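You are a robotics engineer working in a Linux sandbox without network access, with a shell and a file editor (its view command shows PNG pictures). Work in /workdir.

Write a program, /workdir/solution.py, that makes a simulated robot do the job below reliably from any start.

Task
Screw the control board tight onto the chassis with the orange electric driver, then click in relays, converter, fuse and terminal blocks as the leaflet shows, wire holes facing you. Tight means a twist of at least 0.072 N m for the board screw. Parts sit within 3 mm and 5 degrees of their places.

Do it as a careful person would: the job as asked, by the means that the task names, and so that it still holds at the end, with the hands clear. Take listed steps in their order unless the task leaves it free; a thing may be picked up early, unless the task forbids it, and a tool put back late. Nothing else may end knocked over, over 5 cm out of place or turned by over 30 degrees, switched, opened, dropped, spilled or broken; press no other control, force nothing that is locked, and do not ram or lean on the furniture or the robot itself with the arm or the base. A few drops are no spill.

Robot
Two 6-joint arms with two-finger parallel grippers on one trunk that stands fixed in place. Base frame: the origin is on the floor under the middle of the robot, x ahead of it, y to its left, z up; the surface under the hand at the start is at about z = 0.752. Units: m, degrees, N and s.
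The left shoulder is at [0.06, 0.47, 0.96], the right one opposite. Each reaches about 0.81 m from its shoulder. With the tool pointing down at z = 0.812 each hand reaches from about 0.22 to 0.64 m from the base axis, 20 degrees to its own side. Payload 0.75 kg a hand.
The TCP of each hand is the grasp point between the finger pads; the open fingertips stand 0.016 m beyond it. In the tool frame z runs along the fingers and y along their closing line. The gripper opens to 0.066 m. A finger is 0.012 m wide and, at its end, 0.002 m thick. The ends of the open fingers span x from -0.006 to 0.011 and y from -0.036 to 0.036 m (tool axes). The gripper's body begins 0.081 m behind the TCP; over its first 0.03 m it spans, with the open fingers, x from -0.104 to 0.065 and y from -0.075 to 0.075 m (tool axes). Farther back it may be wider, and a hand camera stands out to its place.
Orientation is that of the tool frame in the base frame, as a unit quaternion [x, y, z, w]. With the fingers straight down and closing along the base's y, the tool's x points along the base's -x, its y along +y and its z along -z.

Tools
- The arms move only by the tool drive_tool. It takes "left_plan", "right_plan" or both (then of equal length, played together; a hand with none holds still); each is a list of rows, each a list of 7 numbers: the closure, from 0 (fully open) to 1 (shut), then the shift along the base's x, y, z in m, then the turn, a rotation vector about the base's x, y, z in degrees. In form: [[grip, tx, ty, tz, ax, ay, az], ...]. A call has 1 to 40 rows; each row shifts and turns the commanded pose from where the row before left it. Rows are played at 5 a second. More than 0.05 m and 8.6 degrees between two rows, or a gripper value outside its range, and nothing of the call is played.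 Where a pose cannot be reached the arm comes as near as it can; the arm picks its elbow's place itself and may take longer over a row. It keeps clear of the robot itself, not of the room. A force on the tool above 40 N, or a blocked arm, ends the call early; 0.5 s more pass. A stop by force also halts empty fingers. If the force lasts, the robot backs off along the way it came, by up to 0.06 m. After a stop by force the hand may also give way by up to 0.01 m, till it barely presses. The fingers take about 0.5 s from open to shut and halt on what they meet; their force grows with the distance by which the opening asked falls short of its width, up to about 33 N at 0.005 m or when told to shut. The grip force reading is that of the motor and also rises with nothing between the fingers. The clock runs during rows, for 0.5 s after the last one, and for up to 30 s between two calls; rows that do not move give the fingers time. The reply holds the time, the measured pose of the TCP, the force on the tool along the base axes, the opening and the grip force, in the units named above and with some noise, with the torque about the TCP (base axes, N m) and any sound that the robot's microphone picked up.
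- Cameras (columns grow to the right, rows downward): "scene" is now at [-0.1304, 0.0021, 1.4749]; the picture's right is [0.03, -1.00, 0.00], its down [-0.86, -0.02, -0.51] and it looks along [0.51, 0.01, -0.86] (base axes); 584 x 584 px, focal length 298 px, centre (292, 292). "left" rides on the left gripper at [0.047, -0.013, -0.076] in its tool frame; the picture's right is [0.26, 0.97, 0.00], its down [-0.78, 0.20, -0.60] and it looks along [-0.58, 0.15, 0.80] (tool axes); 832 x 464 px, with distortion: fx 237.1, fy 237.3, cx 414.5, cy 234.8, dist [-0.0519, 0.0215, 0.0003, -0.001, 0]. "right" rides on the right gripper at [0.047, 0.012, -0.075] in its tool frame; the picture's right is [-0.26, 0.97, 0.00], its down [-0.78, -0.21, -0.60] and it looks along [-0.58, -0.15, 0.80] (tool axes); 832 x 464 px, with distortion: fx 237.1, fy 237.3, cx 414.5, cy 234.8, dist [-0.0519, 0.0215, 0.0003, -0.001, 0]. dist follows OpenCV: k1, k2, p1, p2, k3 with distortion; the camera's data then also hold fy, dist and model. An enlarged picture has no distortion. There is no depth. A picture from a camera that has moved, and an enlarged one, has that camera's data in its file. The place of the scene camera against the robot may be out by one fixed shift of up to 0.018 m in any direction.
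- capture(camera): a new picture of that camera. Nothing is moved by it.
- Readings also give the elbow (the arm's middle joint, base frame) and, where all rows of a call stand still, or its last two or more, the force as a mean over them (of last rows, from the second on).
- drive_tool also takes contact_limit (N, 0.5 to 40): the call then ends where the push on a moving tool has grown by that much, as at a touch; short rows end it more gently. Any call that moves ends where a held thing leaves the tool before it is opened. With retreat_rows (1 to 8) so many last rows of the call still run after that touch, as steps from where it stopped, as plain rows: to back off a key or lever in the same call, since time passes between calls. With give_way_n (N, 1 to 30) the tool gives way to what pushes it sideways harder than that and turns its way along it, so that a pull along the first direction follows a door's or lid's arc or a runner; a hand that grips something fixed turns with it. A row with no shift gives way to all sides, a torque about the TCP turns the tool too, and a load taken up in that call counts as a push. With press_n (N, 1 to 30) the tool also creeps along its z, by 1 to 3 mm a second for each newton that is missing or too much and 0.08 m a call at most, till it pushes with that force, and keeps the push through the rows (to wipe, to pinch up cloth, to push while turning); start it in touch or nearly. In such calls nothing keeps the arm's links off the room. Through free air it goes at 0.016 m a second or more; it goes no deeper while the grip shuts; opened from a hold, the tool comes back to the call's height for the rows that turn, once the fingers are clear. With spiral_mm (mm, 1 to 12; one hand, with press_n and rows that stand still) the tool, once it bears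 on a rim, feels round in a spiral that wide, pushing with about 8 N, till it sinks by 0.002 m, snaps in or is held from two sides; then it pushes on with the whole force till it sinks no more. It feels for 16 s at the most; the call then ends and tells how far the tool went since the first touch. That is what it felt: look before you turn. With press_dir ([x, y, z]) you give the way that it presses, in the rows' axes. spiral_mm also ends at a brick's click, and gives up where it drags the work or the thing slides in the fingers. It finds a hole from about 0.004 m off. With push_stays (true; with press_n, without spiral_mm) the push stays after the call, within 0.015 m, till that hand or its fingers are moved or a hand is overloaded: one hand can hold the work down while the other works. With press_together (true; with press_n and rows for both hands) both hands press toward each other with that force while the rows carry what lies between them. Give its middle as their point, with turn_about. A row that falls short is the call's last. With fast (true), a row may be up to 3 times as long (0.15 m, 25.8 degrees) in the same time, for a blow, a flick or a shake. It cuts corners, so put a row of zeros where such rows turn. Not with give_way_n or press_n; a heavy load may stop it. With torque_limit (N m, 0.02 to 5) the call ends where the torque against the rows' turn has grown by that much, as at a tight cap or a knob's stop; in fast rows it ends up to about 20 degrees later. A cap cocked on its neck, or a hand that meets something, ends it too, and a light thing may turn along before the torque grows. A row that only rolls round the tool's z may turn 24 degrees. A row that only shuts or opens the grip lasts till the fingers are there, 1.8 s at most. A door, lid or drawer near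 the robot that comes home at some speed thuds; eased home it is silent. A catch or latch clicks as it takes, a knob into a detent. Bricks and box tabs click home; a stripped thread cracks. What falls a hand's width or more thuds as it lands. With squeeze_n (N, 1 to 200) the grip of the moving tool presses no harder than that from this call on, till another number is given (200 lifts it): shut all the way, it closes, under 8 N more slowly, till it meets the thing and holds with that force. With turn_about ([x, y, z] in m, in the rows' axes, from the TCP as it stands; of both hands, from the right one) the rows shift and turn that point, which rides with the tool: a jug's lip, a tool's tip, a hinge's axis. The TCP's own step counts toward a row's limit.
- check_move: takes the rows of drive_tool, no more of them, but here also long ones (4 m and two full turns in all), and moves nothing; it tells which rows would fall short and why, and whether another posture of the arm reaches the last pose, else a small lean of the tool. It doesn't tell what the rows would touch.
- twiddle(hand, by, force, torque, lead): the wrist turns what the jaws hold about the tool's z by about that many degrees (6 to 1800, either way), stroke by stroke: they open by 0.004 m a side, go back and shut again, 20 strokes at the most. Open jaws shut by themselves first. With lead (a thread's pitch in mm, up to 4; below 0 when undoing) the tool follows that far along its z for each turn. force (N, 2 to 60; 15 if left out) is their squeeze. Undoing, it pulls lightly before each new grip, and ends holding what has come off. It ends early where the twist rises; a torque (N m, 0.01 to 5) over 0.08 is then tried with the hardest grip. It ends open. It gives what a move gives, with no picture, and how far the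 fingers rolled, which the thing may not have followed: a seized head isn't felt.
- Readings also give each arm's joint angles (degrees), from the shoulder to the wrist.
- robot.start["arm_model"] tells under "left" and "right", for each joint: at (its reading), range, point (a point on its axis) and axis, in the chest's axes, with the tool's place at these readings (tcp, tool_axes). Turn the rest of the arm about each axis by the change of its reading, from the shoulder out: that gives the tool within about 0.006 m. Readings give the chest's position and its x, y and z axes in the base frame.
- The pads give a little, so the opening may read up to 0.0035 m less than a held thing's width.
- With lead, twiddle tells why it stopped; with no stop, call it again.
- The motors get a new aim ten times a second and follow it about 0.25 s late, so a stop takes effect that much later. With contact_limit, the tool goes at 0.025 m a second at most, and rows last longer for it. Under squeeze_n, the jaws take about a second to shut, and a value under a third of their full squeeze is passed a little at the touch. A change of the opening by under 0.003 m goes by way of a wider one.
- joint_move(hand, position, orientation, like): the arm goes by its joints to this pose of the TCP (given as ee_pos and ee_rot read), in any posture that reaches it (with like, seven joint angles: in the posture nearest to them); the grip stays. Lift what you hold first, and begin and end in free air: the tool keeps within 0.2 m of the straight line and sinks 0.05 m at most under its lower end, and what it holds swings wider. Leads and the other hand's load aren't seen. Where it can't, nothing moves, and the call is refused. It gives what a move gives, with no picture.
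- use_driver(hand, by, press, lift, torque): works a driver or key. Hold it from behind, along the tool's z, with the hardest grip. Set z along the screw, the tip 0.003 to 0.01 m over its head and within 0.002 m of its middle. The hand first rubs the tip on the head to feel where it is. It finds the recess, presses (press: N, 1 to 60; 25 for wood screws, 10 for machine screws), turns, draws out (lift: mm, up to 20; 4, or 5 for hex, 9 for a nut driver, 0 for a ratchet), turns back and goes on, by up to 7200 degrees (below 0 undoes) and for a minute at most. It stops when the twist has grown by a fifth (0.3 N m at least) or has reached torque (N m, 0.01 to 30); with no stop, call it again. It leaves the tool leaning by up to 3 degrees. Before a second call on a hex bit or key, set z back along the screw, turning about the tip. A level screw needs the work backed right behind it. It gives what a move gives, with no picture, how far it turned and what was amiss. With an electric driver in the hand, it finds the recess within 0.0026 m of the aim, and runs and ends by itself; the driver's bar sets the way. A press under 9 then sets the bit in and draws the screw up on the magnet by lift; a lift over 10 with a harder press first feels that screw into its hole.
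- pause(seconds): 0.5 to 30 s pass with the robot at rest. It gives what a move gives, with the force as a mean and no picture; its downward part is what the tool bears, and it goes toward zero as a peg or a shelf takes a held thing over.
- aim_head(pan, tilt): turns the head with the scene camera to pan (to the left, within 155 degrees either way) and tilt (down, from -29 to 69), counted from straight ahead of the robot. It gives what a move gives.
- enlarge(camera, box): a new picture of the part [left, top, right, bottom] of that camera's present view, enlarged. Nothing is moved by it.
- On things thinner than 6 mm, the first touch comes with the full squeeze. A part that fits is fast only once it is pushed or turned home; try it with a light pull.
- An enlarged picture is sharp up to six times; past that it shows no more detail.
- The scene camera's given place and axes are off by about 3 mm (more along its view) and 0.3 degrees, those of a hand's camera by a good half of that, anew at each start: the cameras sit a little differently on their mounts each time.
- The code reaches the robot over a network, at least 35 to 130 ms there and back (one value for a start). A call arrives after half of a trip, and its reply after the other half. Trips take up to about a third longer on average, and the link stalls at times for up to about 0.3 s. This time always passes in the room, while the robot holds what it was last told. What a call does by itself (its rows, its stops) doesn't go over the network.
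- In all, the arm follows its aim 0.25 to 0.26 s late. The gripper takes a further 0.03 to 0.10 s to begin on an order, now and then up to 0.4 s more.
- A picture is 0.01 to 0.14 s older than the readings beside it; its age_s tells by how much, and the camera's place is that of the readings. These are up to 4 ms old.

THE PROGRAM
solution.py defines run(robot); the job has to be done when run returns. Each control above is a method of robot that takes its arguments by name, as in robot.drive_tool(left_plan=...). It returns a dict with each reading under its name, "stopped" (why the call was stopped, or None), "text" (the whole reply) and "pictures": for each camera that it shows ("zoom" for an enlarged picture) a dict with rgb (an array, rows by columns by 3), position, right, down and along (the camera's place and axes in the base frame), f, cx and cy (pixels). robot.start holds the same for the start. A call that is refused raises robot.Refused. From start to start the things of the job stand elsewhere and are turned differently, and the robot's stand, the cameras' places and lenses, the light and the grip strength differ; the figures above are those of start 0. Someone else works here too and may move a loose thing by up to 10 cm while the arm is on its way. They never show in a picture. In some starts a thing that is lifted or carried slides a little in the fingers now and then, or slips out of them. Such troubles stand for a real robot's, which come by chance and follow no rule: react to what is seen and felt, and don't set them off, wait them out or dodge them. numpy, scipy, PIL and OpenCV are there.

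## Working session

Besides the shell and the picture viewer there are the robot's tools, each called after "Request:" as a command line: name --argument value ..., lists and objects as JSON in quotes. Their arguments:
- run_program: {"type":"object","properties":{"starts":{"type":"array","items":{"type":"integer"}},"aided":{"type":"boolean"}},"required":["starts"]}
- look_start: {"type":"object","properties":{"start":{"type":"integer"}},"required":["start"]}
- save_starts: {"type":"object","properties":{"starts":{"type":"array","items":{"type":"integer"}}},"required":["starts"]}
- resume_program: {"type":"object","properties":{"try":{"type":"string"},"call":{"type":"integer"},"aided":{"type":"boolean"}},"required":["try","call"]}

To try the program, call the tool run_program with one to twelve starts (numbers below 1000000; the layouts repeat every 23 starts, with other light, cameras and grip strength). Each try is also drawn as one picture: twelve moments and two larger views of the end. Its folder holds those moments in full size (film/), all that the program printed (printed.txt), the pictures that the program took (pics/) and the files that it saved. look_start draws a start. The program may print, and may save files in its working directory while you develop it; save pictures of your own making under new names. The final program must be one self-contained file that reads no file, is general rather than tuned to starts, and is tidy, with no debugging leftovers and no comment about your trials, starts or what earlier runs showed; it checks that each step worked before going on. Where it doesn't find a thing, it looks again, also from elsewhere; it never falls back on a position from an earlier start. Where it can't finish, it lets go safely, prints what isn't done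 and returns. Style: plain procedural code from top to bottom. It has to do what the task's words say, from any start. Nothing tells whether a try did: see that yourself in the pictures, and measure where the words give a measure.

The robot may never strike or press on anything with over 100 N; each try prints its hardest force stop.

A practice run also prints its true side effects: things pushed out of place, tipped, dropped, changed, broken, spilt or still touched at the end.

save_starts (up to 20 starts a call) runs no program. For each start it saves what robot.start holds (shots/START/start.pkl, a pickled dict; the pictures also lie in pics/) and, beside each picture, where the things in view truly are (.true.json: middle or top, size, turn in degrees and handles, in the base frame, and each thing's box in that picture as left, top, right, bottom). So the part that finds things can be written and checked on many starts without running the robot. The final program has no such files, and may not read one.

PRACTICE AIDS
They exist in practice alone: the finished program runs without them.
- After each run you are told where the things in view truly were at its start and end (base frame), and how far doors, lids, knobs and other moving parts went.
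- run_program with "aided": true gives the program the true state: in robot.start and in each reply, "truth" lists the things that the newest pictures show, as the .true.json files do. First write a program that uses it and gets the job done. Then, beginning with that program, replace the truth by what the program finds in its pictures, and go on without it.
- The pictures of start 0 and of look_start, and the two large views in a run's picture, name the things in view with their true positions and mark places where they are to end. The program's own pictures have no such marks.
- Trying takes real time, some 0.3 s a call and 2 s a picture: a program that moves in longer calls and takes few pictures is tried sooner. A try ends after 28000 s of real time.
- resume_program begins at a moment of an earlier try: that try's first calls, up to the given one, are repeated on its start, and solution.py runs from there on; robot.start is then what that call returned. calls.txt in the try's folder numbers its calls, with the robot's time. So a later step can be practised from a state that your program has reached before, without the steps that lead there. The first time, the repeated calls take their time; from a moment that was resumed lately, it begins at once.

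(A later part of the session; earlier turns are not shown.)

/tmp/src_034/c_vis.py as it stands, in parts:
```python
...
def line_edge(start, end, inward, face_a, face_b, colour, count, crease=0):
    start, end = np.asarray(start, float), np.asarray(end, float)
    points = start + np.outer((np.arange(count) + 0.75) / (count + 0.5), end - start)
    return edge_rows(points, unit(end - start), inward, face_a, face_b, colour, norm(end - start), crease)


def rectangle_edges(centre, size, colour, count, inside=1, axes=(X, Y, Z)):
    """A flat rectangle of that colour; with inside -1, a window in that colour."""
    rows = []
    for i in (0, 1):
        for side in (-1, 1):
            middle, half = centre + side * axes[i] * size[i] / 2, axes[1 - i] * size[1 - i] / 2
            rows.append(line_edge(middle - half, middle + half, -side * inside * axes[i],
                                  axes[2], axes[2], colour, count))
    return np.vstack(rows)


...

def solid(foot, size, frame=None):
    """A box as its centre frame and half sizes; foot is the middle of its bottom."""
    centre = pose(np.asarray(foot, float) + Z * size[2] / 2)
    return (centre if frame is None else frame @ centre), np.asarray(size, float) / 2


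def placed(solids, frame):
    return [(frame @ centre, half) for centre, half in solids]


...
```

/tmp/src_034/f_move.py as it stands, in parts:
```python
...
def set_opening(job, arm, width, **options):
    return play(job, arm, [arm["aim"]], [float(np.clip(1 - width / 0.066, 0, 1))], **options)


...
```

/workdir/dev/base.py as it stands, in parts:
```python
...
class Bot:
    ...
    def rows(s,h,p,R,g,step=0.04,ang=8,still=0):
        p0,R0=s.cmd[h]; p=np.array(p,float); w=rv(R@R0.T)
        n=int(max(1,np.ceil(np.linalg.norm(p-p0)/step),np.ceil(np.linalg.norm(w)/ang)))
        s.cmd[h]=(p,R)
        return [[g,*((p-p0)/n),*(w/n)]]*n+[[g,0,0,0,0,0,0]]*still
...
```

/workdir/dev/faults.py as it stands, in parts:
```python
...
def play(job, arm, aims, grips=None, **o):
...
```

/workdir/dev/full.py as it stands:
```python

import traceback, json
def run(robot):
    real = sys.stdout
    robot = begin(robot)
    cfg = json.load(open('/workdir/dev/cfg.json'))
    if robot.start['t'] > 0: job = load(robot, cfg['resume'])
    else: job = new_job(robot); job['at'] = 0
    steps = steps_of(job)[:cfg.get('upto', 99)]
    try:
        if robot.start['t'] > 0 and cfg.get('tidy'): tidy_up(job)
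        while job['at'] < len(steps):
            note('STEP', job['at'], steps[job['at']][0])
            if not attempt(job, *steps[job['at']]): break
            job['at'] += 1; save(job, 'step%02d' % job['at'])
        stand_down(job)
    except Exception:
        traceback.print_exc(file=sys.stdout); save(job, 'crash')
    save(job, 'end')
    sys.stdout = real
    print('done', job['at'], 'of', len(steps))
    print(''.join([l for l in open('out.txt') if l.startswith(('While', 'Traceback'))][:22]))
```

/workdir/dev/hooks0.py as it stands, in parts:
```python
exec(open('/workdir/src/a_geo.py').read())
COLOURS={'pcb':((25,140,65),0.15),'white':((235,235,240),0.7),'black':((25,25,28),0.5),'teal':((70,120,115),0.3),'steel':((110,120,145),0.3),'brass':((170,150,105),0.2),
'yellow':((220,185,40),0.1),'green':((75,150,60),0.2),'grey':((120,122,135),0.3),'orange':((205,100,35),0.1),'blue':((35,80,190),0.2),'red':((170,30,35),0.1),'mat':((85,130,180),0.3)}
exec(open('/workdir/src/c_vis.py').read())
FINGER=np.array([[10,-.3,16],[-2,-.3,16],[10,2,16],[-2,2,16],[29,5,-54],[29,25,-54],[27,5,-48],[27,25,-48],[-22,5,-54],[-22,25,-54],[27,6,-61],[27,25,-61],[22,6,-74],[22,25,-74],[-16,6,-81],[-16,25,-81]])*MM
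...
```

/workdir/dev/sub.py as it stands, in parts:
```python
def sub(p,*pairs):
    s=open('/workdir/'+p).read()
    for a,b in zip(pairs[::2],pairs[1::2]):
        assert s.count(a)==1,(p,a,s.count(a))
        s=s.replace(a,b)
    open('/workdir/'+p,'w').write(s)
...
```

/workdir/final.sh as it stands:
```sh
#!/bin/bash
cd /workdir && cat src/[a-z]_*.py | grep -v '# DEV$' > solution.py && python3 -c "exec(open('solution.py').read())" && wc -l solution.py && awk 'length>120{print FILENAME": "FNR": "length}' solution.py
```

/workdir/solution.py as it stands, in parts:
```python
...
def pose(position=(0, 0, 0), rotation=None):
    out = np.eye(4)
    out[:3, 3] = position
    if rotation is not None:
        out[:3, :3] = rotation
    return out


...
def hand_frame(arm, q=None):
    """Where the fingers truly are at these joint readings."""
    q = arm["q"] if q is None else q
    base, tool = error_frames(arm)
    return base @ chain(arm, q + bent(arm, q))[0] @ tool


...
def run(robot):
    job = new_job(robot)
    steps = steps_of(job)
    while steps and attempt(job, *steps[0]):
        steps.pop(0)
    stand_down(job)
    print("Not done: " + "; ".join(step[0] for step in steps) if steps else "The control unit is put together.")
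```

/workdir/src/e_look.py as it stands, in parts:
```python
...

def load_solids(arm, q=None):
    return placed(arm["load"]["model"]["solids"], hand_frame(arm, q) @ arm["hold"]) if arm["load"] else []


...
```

```bash
cd /workdir && sed -n 840,1165p solution.py
```

```text
            (good if found["shown"] < 120 else poor).append(picture)
    shown = any(np.mean(sample(picture["free"], project(picture, around(point, 0.008)))) > 128 for picture in good)
    return good if shown else good + poor


def learn_mount(arm, pictures):
    """Find where the camera truly sits on the hand from the fingers in its pictures."""
    views = [dict(picture, frame=arm["given mount"], free=picture["whole"]) for picture in pictures]
    found = fit(views, finger_model(arm["opening"]), np.eye(4), spread(1.5, 0.12), (14, 10, 8, 6, 4, 3))
    if found["share"] > 0.4:
        arm["mount"] = inverse(found["frame"]) @ arm["given mount"]
    return found["share"] > 0.4


# ------------------------------------------------------------------ moving

class Trouble(Exception):
    """A step didn't work."""


def burden(arm):
    return WEIGHTS.get(arm["load"]["kind"], 0) if arm["load"] else 0


def strength_left(arm, q, weight):
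    """What the shoulder has left to rise with; at zero it can only just hold the arm out."""
    return 1.4 - gravity_levers(arm, q)[1] * (1 + 0.09 * weight)


def lag(arm, q, way):
    """How far the soft joints come to rest from their aim after turning that way (-1 to 1)."""
    load = gravity_levers(arm, q)
    sag = load * [0, 1.25, 0.9, 0.3, 0.3, 0] + arm["bias"][0] - burden(arm) * jacobian(arm, q)[2] / JOINT_STIFFNESS
    friction = [0.14, 0.2, 0.1, 0.1, 0.1, 0.12] + np.abs(load) * [0, 0.55, 0, 0, 0, 0] + arm["bias"][1]
    return sag - friction * way


def learn_lag(arm, wanted, way):
    miss = np.clip(arm["q"] - wanted, -1, 1) * np.abs(way)
    arm["bias"] = np.clip(arm["bias"] + [0.2 * miss, -0.15 * miss * way], [[-1], [-0.1]], [[1], [0.6]])


def play(job, arm, aims, grips=None, **options):
    """Send joint aims to the arm as rows of drive_tool."""
    grips = [arm["grip"]] * len(aims) if grips is None else grips
    aims = np.clip(aims, JOINT_LOW - JOINT_RESERVE, JOINT_HIGH + JOINT_RESERVE)
    for first in range(0, len(aims), 40):
        rows = []
        for aim, grip in zip(aims[first:first + 40], grips[first:]):
            step = twist_between(chain(arm, arm["aim"])[0], chain(arm, aim)[0]).round(9)
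            rows.append([float(grip), *step[:3].tolist(), *np.degrees(step[3:]).tolist()])
            arm["aim"], arm["grip"] = np.array(aim), grip
        reply = take_readings(job, job["robot"].drive_tool(**{arm["name"] + "_plan": rows}, **options))
        job["heard"] += str(reply.get("heard") or "")
        if reply["stopped"] or "out of reach" in reply["text"] or np.abs(arm["q"] - arm["aim"]).max() > 14:
            take_readings(job, job["robot"].pause(seconds=0.5))
            arm["aim"], arm["in step"] = arm["q"] - lag(arm, arm["q"], 0), False
            break
    for each in job["arms"]:
        if each["load"] and each["opening"] < 2 * MM:
            lost, each["load"] = each["load"], None
            lose(job, lost, hand_frame(each)[:3, 3])
            raise Trouble("the " + lost["kind"] + " has left the " + each["name"] + " hand")
    return reply


def check_free(arm, reply):
    """Make sure that a move through free air met nothing."""
    if reply["stopped"] and "left the tool" not in reply["stopped"]:
        raise Trouble("the " + arm["name"] + " arm was stopped on its way")


def paced(arm, aims, speed):
    """Rows that lead smoothly from the first of these aims through the others; speed is in m/s."""
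    fine = [aims[0]]
    for a, b in zip(aims, aims[1:]):
        fine.extend(np.linspace(a, b, int(np.abs(b - a).max() / 3) + 2)[1:])
    frames, turns = [chain(arm, q)[0] for q in fine], np.diff(fine, axis=0)
    steps = np.array([twist_between(a, b) for a, b in zip(frames, frames[1:])])
    spare = np.array([strength_left(arm, q, burden(arm)) for q in fine[1:]])
    seconds = np.max([norm(steps[:, :3]) / speed, 0.3 * norm(steps[:, 3:]) / speed, np.abs(turns).max(1) / 50,
                      -turns[:, 1] / np.maximum(40 * spare, 1.5)], 0)
    clock = np.r_[0, np.cumsum(seconds + 1e-9)]
    count = int(clock[-1] / 0.2) + 1
    pace = np.r_[0.5, np.ones(count - 1), 0.5] if clock[-1] * speed > 0.02 else np.ones(count)
    times = np.cumsum(pace) / pace.sum() * clock[-1]
    return list(np.array([np.interp(times, clock, column) for column in np.transpose(fine)]).T)


def get_in_step(job, arm, aim=None):
    """Tell the arm by its joints to be where it is, or at an aim close by, so that its aim is known exactly."""
    aim = np.clip(arm["q"] - lag(arm, arm["q"], 0) if aim is None else aim, JOINT_LOW, JOINT_HIGH)
    tool = chain(arm, aim)[0]
    try:
        take_readings(job, job["robot"].joint_move(
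            hand=arm["name"], position=tool[:3, 3].tolist(), like=np.insert(aim * arm["signs"], 2, 0).tolist(),
            orientation=Rotation.from_matrix(tool[:3, :3]).as_quat().tolist()))
        arm["aim"], arm["in step"] = aim, True
    except job["robot"].Refused as refusal:
        print("The", arm["name"], "arm goes on from its reading:", refusal)


def line_joints(arm, q, goal):
    """Postures along the straight way to the goal frame, or None."""
    start, route = hand_frame(arm, q), [q]
    twist = twist_between(start, goal)
    count = int(max(norm(twist[:3]) / 0.012, norm(twist[3:]) / 0.05)) + 1
    for share in np.arange(1, count + 1) / count:
        q = joints_for(arm, nudged(start, twist * share), q)
        if q is None or np.abs(q - route[-1]).max() > 25:
            return None
        route.append(q)
    return route


def glide(job, arm, goal, speed=0.05, learn=True, **options):
    """Move the hand along a straight line."""
    route = line_joints(arm, arm["q"], goal)
    if route is None:
        raise Trouble("the " + arm["name"] + " hand doesn't reach")
    ways = np.tanh(np.diff(route, axis=0) / 0.05)
    aims = [q - lag(arm, q, way) for q, way in zip(route, [ways[0], *ways])]
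    rows = paced(arm, [arm["aim"], aims[0]], 0.15) + paced(arm, aims, speed)
    reply = play(job, arm, rows + rows[-1:], **options)
    if learn and arm["in step"]:
        learn_lag(arm, route[-1], ways[-1])
    return reply


def settle(job, arm, goal, within):
    """Glide to the goal, and draw each joint on by what it lacks if the hand comes to rest too far from it."""
    if not arm["in step"]:
        get_in_step(job, arm)
    check_free(arm, glide(job, arm, goal))
    for _ in range(3):
        miss = (hand_frame(arm) - goal)[:3, 3]
        if norm(miss * [1, 1, 0.6]) < within:
            break
        if arm["force"] @ unit(miss) > 11:
            raise Trouble("something is in the way of the " + arm["name"] + " hand")
        q = joints_for(arm, goal, arm["q"])
        way = np.tanh((q - arm["q"]) / 0.05)
        lead, least = arm["aim"] - arm["q"], -lag(arm, q, 0.7 * way)
        aim = q + np.where((least - lead) * way > 0, least, lead)
        check_free(arm, play(job, arm, paced(arm, [arm["aim"], aim], 0.1)))


def push(job, arm, goal, force, rest=1, stir=0.0):
    """Move to the goal, or till something is in the way, and bear down there with about this force; with stir, the
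    aim then goes twice round a circle of that radius."""
    q, deeper = (joints_for(arm, shifted(goal, -Z * depth), arm["q"], -2) for depth in (0, 2 * MM))
    if q is None or deeper is None:
        raise Trouble("the " + arm["name"] + " hand doesn't reach")
    way = np.tanh((deeper - arm["q"]) / 0.05)
    tip = chain(arm, q)[0] @ (arm["hold"] if arm["load"] else np.eye(4))
    start, end = arm["q"] - lag(arm, arm["q"], way), q - lag(arm, q, way)
    beyond = end - force * jacobian(arm, q, tip[:3, 3])[2] / JOINT_STIFFNESS
    rows = paced(arm, [arm["aim"], start], 0.15) + paced(arm, [start, end], 0.02) + paced(arm, [end, beyond], 0.04)
    sideways = np.degrees(np.linalg.pinv(jacobian(arm, q), 0.02)[:, :3])
    rows += [beyond + sideways @ turn(Z, angle)[:, 0] * stir for angle in range(0, 720, 60) if stir]
    reply = play(job, arm, rows + [beyond] * rest)
    return reply


def set_opening(job, arm, width, **options):
    return play(job, arm, [arm["aim"]], [float(np.clip(1 - width / 0.066, 0, 1))], **options)


def skin(solids, step):
    """Points all over the solids."""
    points = [np.zeros((0, 3))]
    for centre, half in solids:
        grid = np.stack(np.meshgrid(*(np.linspace(-1, 1, int(2 * h / step) + 2) for h in half)), -1).reshape(-1, 3)
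        points.append(carry(centre, grid[np.abs(grid).max(1) == 1] * half))
    return np.vstack(points)


def distances(points, obstacles):
    """From each of the packed solids to each point; below zero inside."""
    centres, halves = obstacles
    beyond = np.abs((points - centres[:, None, :3, 3]) @ centres[:, :3, :3]) - halves[:, None]
    return norm(np.maximum(beyond, 0)) + np.minimum(beyond.max(-1), 0)


def gap(points, obstacles):
    """The least distance between points and packed solids, up to 4 cm."""
    middle = points.mean(0, keepdims=True)
    near = distances(middle, obstacles)[:, 0] < norm(points - middle).max() + 0.04
    return distances(points, (obstacles[0][near], obstacles[1][near])).min(initial=0.04)


def hand_shape(arm, opening, load=()):
    """Groups of points in the tool frame, each with the room that it needs beyond the fingers'."""
    fingers = finger_outline(opening, mm(0, 4, 9, 15, 22, 30, 40, 52, 70))
    fingers = np.concatenate([fingers, (fingers[:, ::2] + fingers[:, 1::2]) / 2], 1).reshape(-1, 3)
    if "skin" not in arm:
        arm["skin"] = [(skin([box], 0.012), 3 * MM) for box in gripper_solids(arm)]
    return [(fingers, 0)] + arm["skin"] + ([(skin(load, 0.015), 0)] if load else [])


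def present_shape(arm):
    return hand_shape(arm, arm["opening"], placed(arm["load"]["model"]["solids"], arm["hold"]) if arm["load"] else ())


def clearance(arm, q, shape, obstacles):
    hand, joints = hand_frame(arm, q), chain(arm, q)[2]
    forearm = gap(np.linspace(joints[2], joints[3], 10), (obstacles[0], obstacles[1] + 0.05))
    return min(forearm, *(gap(carry(hand, points), obstacles) - room for points, room in shape))


def obstacles_for(job, arm=None, but=()):
    """The things on the bench, packed; for an arm, the other arm and its load as well."""
    solids = solids_of(standing(job, but))
    if arm:
        other = other_arm(job, arm)
        solids += arm_solids(other) + ([] if any(other["load"] is thing for thing in but) else load_solids(other))
    return packed(solids)


def raised(arm, q, height, fold=0):
    """The posture with the hand about that much higher and, by fold degrees of the elbow, nearer."""
    angle = np.degrees(height / max(norm(chain(arm, q)[2][3, :2] - arm["shoulder"][:2]), 0.3))
    fold = np.clip(135 - q[2], 0, fold)
    wrist = (angle - fold / 2) * np.cos(np.radians(q[3]))
    return np.clip(q + [0, -angle - fold / 2, fold, 0, wrist, 0], JOINT_LOW, JOINT_HIGH)


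def drawn_in(arm, q):
    """The posture with the elbow folded and the hand tipped up to keep its height, which relieves the shoulder."""
    axes = chain(arm, q)[0][:3, :3]
    axes = turn(unit(np.cross(axes[:, 2], Z)), 32) @ axes
    wrist = chain(arm, q + [0, -1.5, 20, 0, 0, 0])[2][3]
    return np.clip(ideal_joints(arm, pose(wrist + axes[:, 2] * HAND, axes), q), JOINT_LOW + 5, JOINT_HIGH - 5)


def route_room(arm, route, shape, obstacles, enough):
    """By how much a route keeps more room than it should; gives up below enough."""
    postures = np.array(route[:1] + paced(arm, route, 0.1))
    points = np.array([chain(arm, q)[0][:3, 3] for q in postures])
    gone = np.r_[0, np.cumsum(norm(np.diff(points, axis=0)))]
    first, last = (clearance(arm, q, shape, obstacles) for q in (route[0], route[-1]))
    wanted = np.minimum(0.022, np.minimum(first + 0.12 * gone, last + 0.12 * (gone[-1] - gone)) - 3 * MM)
    room = 1.0
    for i in np.argsort(np.arange(len(postures)) * 0.618 % 1):
        room = min(room, clearance(arm, postures[i], shape, obstacles) - wanted[i])
        if room < enough:
            break
    return room


def find_route(job, arm, goal):
    shape, obstacles, outsets = present_shape(arm), obstacles_for(job, arm), [[arm["q"]]]
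    if strength_left(arm, arm["q"], burden(arm)) < min(0.08, strength_left(arm, goal, burden(arm)) - 0.03):
        outsets.insert(0, [arm["q"], drawn_in(arm, arm["q"])])
    best, best_room = None, -0.008
    for outset in outsets:
        ends = [(q, hand_frame(arm, q)[2, 3]) for q in (outset[-1], goal)]
        for extra, fold in [(None, 0), (0.01, 0), (0.04, 0), (0.08, 0), (0.03, 40), (0.14, 0), (0.08, 70), (0.22, 0),
                            (0.2, 50), (0.3, 20)]:
            over = [raised(arm, q, max(ends[0][1], ends[1][1]) + extra - z, fold) for q, z in ends if extra]
            room = route_room(arm, outset + over + [goal], shape, obstacles, best_room)
            if room > best_room:
                best, best_room = outset + over + [goal], room
            if room > 0:
                return best
    return best


def travel(job, arm, goal, opening=0.066):
    """Move through free air to a posture; the other arm makes way if it has to. Empty fingers go to the opening."""
    if not arm["in step"]:
        get_in_step(job, arm)
    if not arm["load"]:
        arm["grip"], arm["opening"] = 1 - opening / 0.066, max(opening, arm["opening"])
    other = other_arm(job, arm)
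    movable = not other["load"] and not is_parked(other) and goal is not arm["park"]
    crowded = movable and clearance(arm, goal, present_shape(arm), packed(arm_solids(other))) < 0.025
    route = None if crowded else find_route(job, arm, goal)
    if route is None and movable:
        park(job, other)
        route = find_route(job, arm, goal)
    if route is None:
        raise Trouble("there is no free way for the " + arm["name"] + " arm")
    way = np.tanh((route[-1] - route[-2]) / 0.05)
    aims = [arm["aim"]] + [q - lag(arm, q, 0) for q in route[1:-1]] + [goal - lag(arm, goal, way)]
    rows = paced(arm, aims, 0.13 if burden(arm) else 0.2)
    check_free(arm, play(job, arm, rows + rows[-1:]))
    if not arm["in step"]:
        # Rows may end where the wrist is straight; a move by the joints gets past that.
        rows = rows[np.abs(rows - arm["q"]).max(1).argmin() + 2:] + rows[-1:]
        get_in_step(job, arm, rows[0])
        check_free(arm, play(job, arm, rows))
    if np.abs(arm["q"] - goal).max() > 10:
        raise Trouble("the " + arm["name"] + " arm doesn't get to where it is sent")


def is_parked(arm):
    return np.abs(arm["q"] - arm["park"]).max() < 5


def park(job, arm):
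    if not is_parked(arm):
        travel(job, arm, arm["park"])


def pointing(arm, point, tilt=0, spin=0):
    """A tool frame at the point: fingers down, tilted away from the shoulder, camera on the shoulder's side."""
    out = point - arm["shoulder"]
    return pose(point, turn(Z, np.degrees(np.arctan2(out[1], out[0])) + spin) @ turn(Y, 180 - tilt))


def sees(arm, q, points, blockers):
    """Whether the hand's camera has a clear view of the points in this posture."""
    hand = hand_frame(arm, q)
    camera = hand @ arm["mount"]
    local = carry(inverse(camera), points)
    framed = np.all(np.abs(local[:, :2]) < local[:, 2:] * [0.8, 0.6]) and local[:, 2].max() < 0.42
    return framed and not hidden(camera[:3, 3], points, blockers + placed(finger_solids(0.066), hand)).any()


def viewpoint(job, arm, point, reach, slopes, spins=(0, 25, -25, 50, -50), suits=None):
    """A posture in which the camera has the point between the open fingers, looking down by one of the slopes."""
    shape, obstacles = hand_shape(arm, 0.066), obstacles_for(job, arm)
    eye = arm["mount"][:3, 3]
    for slope in slopes:
        for spin in spins:
```

```bash
cd /workdir && head -12 src/a_geo.py; cat build.sh; python3 - <<'E'
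p='/workdir/src/a_geo.py'
s=open(p).read()
doc='''"""Put a control unit together: seat the board on its chassis, screw it tight with the electric driver, and click the
relays, the converter, the fuse and the terminal blocks into their sockets.

Things are found by fitting models of their edges to pictures, and the same fits tell where the hands truly are. Each
step is checked by sight, sound or feel, and is done again from a fresh look if it went wrong; see run() at the end.
"""
'''
if not s.startswith('"""'):
    open(p,'w').write(doc+s)
p='/workdir/src/c_vis.py'
s=open(p).read()
print(repr(s[:60]))
if not s.startswith('\n\n'):
    open(p,'w').write('\n'+s)
E
./final.sh; python3 -m pyflakes solution.py 2>&1 | head; grep -n "DEV\|note(\|sketch\|save(\|open(" solution.py; grep -n -B3 '^# -----' solution.py | head -70; grep -n -A1 'reply = play(job, arm, rows + \[beyond\]' src/f_move.py
```

```text
import cv2
import numpy as np
from scipy.spatial.transform import Rotation

cv2.setNumThreads(1)

MM = 0.001
X, Y, Z = np.eye(3)


# ------------------------------------------------------------------ poses (4 x 4 matrices)

#!/bin/bash
# build.sh <dev script>: development build
cd /workdir && cat src/[a-z]_*.py dev/hooks.py "$@" > solution.py && python3 -c "import ast;ast.parse(open('solution.py').read())" && python3 -c "exec(open('solution.py').read())"
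'\n# ---------------------------------------------------------'
2704 solution.py
python3.13: No module named pyflakes
14-X, Y, Z = np.eye(3)
15-
16-
17:# ------------------------------------------------------------------ poses (4 x 4 matrices)
--
87-    return np.r_[np.ones(3) * mm * MM, np.ones(3) * np.radians(degrees)]
88-
89-
90:# ------------------------------------------------------------------ the arms
--
222-    return reply
223-
224-
225:# ------------------------------------------------------------------ fitting edge models to pictures
--
490-    return max(fits, key=lambda found: found["score"])
491-
492-
493:# ------------------------------------------------------------------ what the things look like (sizes in mm)
--
653-          **{kind: box_model(*PARTS[kind][:2], True) for kind in PARTS}, "screw": screw_model()}
654-
655-
656:# ------------------------------------------------------------------ taking pictures
--
858-    return found["share"] > 0.4
859-
860-
861:# ------------------------------------------------------------------ moving
--
1179-    return None
1180-
1181-
1182:# ------------------------------------------------------------------ finding things
--
1588-        raise Trouble("no " + kind + " is to be seen")
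1589-
1590-
1591:# ------------------------------------------------------------------ choosing grips
--
1808-    return best
1809-
1810-
1811:# ------------------------------------------------------------------ taking and putting
--
2156-    raise Trouble("the " + kind + " doesn't come into a hand the right way")
2157-
2158-
2159:# ------------------------------------------------------------------ the steps of the job
--
2559-    part["seat"], part["frame"] = (x, y), seat
2560-
2561-
2562:# ------------------------------------------------------------------ the job
152:    reply = play(job, arm, rows + [beyond] * rest)
153-    note("push", force, twist_between(goal, hand_frame(arm), tip[:3, 3]) / spread(1, 1), arm["force"])  # DEV
```

```bash
cd /workdir && cat > dev/lint.py <<'E'
import ast,re,collections
s=open('/workdir/solution.py').read();t=ast.parse(s)
loads=collections.Counter(n.id for n in ast.walk(t) if isinstance(n,ast.Name) and isinstance(n.ctx,ast.Load))
for n in t.body:
    if isinstance(n,ast.FunctionDef) and not loads[n.name]: print('unused fn',n.name)
    if isinstance(n,ast.Assign):
        for x in ast.walk(n):
            if isinstance(x,ast.Name) and isinstance(x.ctx,ast.Store) and not loads[x.id]: print('unused const',x.id)
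import builtins
glob={n.name for n in t.body if isinstance(n,(ast.FunctionDef,ast.ClassDef))}|{x.id for n in t.body if isinstance(n,ast.Assign) for x in ast.walk(n) if isinstance(x,ast.Name)}|{'np','cv2','Rotation'}|set(dir(builtins))
calls=collections.defaultdict(list)
for n in ast.walk(t):
    if isinstance(n,ast.Call) and isinstance(n.func,ast.Name): calls[n.func.id].append(n)
for f in t.body:
    if not isinstance(f,ast.FunctionDef): continue
    st={x.id for x in ast.walk(f) if isinstance(x,ast.Name) and isinstance(x.ctx,ast.Store)}|{a.arg for a in ast.walk(f) if isinstance(a,ast.arg)}|{x.name for x in ast.walk(f) if isinstance(x,(ast.FunctionDef,ast.ExceptHandler)) and x is not f and x.name}
    ld={x.id for x in ast.walk(f) if isinstance(x,ast.Name) and isinstance(x.ctx,ast.Load)}
    for v in st-ld-{'_'}: print('unused',f.name,v)
    for v in ld-st-glob: print('undefined',f.name,v)
    b=f.body
    if len(b)>1 and isinstance(b[-1],ast.Return) and isinstance(b[-1].value,ast.Name) and isinstance(b[-2],ast.Assign) and getattr(b[-2].targets[0],'id',0)==b[-1].value.id: print('assign-return',f.name)
    A=f.args.args;nd=len(f.args.defaults)
    for i,a in enumerate(A):
        if i>=len(A)-nd and calls[f.name] and not any(len(c.args)>i or any(k.arg==a.arg for k in c.keywords) or any(isinstance(x,ast.Starred) for x in c.args) for c in calls[f.name]): print('default never passed',f.name,a.arg)
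    if f.args.kwarg and not any(any(k.arg not in [a.arg for a in A] for k in c.keywords) for c in calls[f.name]): print('kwargs unused',f.name)
keys=collections.Counter(re.findall(r'"([a-z ]+)"',s))
print([k for k,v in keys.items() if v==1 and k==k.strip() and len(k.split())<3])
E
python3 dev/lint.py; grep -n "good = \|return good" -A1 src/e_look.py | head -20
```

```text
unused fn run
default never passed rectangle_edges inside
default never passed solid frame
default never passed load_solids q
assign-return sight
assign-return push
kwargs unused set_opening
assign-return plan_fetch
['chest position', 'point', 'terminal tray', 'relay tray', 'down', 'along', 'position', 'cx', 'cy', 'text', 'ij', 'snap', 'pop', 'place', 'left']
175:    good = found["hits"] > 40 and found["share"] > 0.5
176:    good = good and learn_error(arm, inverse(found["frame"]) @ hand, found["covariance"])
177-    note("sight", arm["name"], found["hits"], found["share"], good, twist_between(hand, inverse(found["frame"]) @ hand) / spread(1, 1), twist_between(hand, hand_frame(arm))[:3] * 1000)  # DEV
--
179:    return good
180-
--
200:    return good if shown else good + poor
201-
```

```bash
cd /workdir && sed -n 173,180p src/e_look.py; grep -n "set_opening\|load_solids\|solid(.*frame" dev/hooks.py dev/full.py dev/faults.py dev/mock.py | head; python3 - <<'E'
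import sys
sys.path.insert(0,'/workdir/dev')
from sub import *
sub('src/c_vis.py','''def rectangle_edges(centre, size, colour, count, inside=1, axes=(X, Y, Z)):
    """A flat rectangle of that colour; with inside -1, a window in that colour."""''','''def rectangle_edges(centre, size, colour, count, axes=(X, Y, Z)):
    """A flat rectangle of that colour."""''')
sub('src/c_vis.py','''            rows.append(line_edge(middle - half, middle + half, -side * inside * axes[i],
                                  axes[2], axes[2], colour, count))''','''            rows.append(line_edge(middle - half, middle + half, -side * axes[i], axes[2], axes[2], colour, count))''')
sub('src/c_vis.py','''def solid(foot, size, frame=None):
    """A box as its centre frame and half sizes; foot is the middle of its bottom."""
    centre = pose(np.asarray(foot, float) + Z * size[2] / 2)
    return (centre if frame is None else frame @ centre), np.asarray(size, float) / 2''','''def solid(foot, size):
    """A box as its centre frame and half sizes; foot is the middle of its bottom."""
    return pose(np.asarray(foot, float) + Z * size[2] / 2), np.asarray(size, float) / 2''')
sub('src/e_look.py','''def load_solids(arm, q=None):
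    return placed(arm["load"]["model"]["solids"], hand_frame(arm, q) @ arm["hold"]) if arm["load"] else []''','''def load_solids(arm):
    return placed(arm["load"]["model"]["solids"], hand_frame(arm) @ arm["hold"]) if arm["load"] else []''')
sub('src/f_move.py','''def set_opening(job, arm, width, **options):
    return play(job, arm, [arm["aim"]], [float(np.clip(1 - width / 0.066, 0, 1))], **options)''','''def set_opening(job, arm, width):
    play(job, arm, [arm["aim"]], [float(np.clip(1 - width / 0.066, 0, 1))])''')
E
cat > dev/strip.py <<'E'
import re,sys
s=sys.stdin.read()
s=re.sub(r'\n    (reply|good|best) = (.*)\n    return \1\n',r'\n    return \2\n',s)
sys.stdout.write(s)
E
sed -i "s/grep -v '# DEV\$' > solution.py/grep -v '# DEV\$' | python3 dev\/strip.py > solution.py/" final.sh; cat final.sh; ./final.sh; python3 dev/lint.py; diff solution.py dev/cand_044.py
```

```text
        note("sight again", found["hits"], other["hits"])  # DEV
        found = other if other["hits"] > found["hits"] else found
    good = found["hits"] > 40 and found["share"] > 0.5
    good = good and learn_error(arm, inverse(found["frame"]) @ hand, found["covariance"])
    note("sight", arm["name"], found["hits"], found["share"], good, twist_between(hand, inverse(found["frame"]) @ hand) / spread(1, 1), twist_between(hand, hand_frame(arm))[:3] * 1000)  # DEV
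    sketch(job, picture, world, found["frame"])  # DEV
    return good

#!/bin/bash
cd /workdir && cat src/[a-z]_*.py | grep -v '# DEV$' | python3 dev/strip.py > solution.py && python3 -c "exec(open('solution.py').read())" && wc -l solution.py && awk 'length>120{print FILENAME": "FNR": "length}' solution.py
2699 solution.py
unused fn run
['chest position', 'point', 'terminal tray', 'relay tray', 'down', 'along', 'position', 'cx', 'cy', 'text', 'ij', 'snap', 'pop', 'place', 'left']
1,6d0
< """Put a control unit together: seat the board on its chassis, screw it tight with the electric driver, and click the
< relays, the converter, the fuse and the terminal blocks into their sockets.
< 
< Things are found by fitting models of their edges to pictures, and the same fits tell where the hands truly are. Each
< step is checked by sight, sound or feel, and is done again from a fresh look if it went wrong; see run() at the end.
< """
224d217
< 
254,255c247,248
< def rectangle_edges(centre, size, colour, count, axes=(X, Y, Z)):
<     """A flat rectangle of that colour."""
---
> def rectangle_edges(centre, size, colour, count, inside=1, axes=(X, Y, Z)):
>     """A flat rectangle of that colour; with inside -1, a window in that colour."""
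260c253,254
<             rows.append(line_edge(middle - half, middle + half, -side * axes[i], axes[2], axes[2], colour, count))
---
>             rows.append(line_edge(middle - half, middle + half, -side * inside * axes[i],
>                                   axes[2], axes[2], colour, count))
319c313
< def solid(foot, size):
---
> def solid(foot, size, frame=None):
321c315,316
<     return pose(np.asarray(foot, float) + Z * size[2] / 2), np.asarray(size, float) / 2
---
>     centre = pose(np.asarray(foot, float) + Z * size[2] / 2)
>     return (centre if frame is None else frame @ centre), np.asarray(size, float) / 2
753,754c748,749
< def load_solids(arm):
<     return placed(arm["load"]["model"]["solids"], hand_frame(arm) @ arm["hold"]) if arm["load"] else []
---
> def load_solids(arm, q=None):
>     return placed(arm["load"]["model"]["solids"], hand_frame(arm, q) @ arm["hold"]) if arm["load"] else []
826c821,822
<     return good and learn_error(arm, inverse(found["frame"]) @ hand, found["covariance"])
---
>     good = good and learn_error(arm, inverse(found["frame"]) @ hand, found["covariance"])
>     return good
1004c1000,1001
<     return play(job, arm, rows + [beyond] * rest)
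---
>     reply = play(job, arm, rows + [beyond] * rest)
>     return reply
1007,1008c1004,1005
< def set_opening(job, arm, width):
<     play(job, arm, [arm["aim"]], [float(np.clip(1 - width / 0.066, 0, 1))])
---
> def set_opening(job, arm, width, **options):
>     return play(job, arm, [arm["aim"]], [float(np.clip(1 - width / 0.066, 0, 1))], **options)
1803c1800,1801
<     return min(filter(None, plans), key=lambda plan: plan["cost"] + 3 * (plan["stop"] is not None), default=None)
---
>     best = min(filter(None, plans), key=lambda plan: plan["cost"] + 3 * (plan["stop"] is not None), default=None)
>     return best
```

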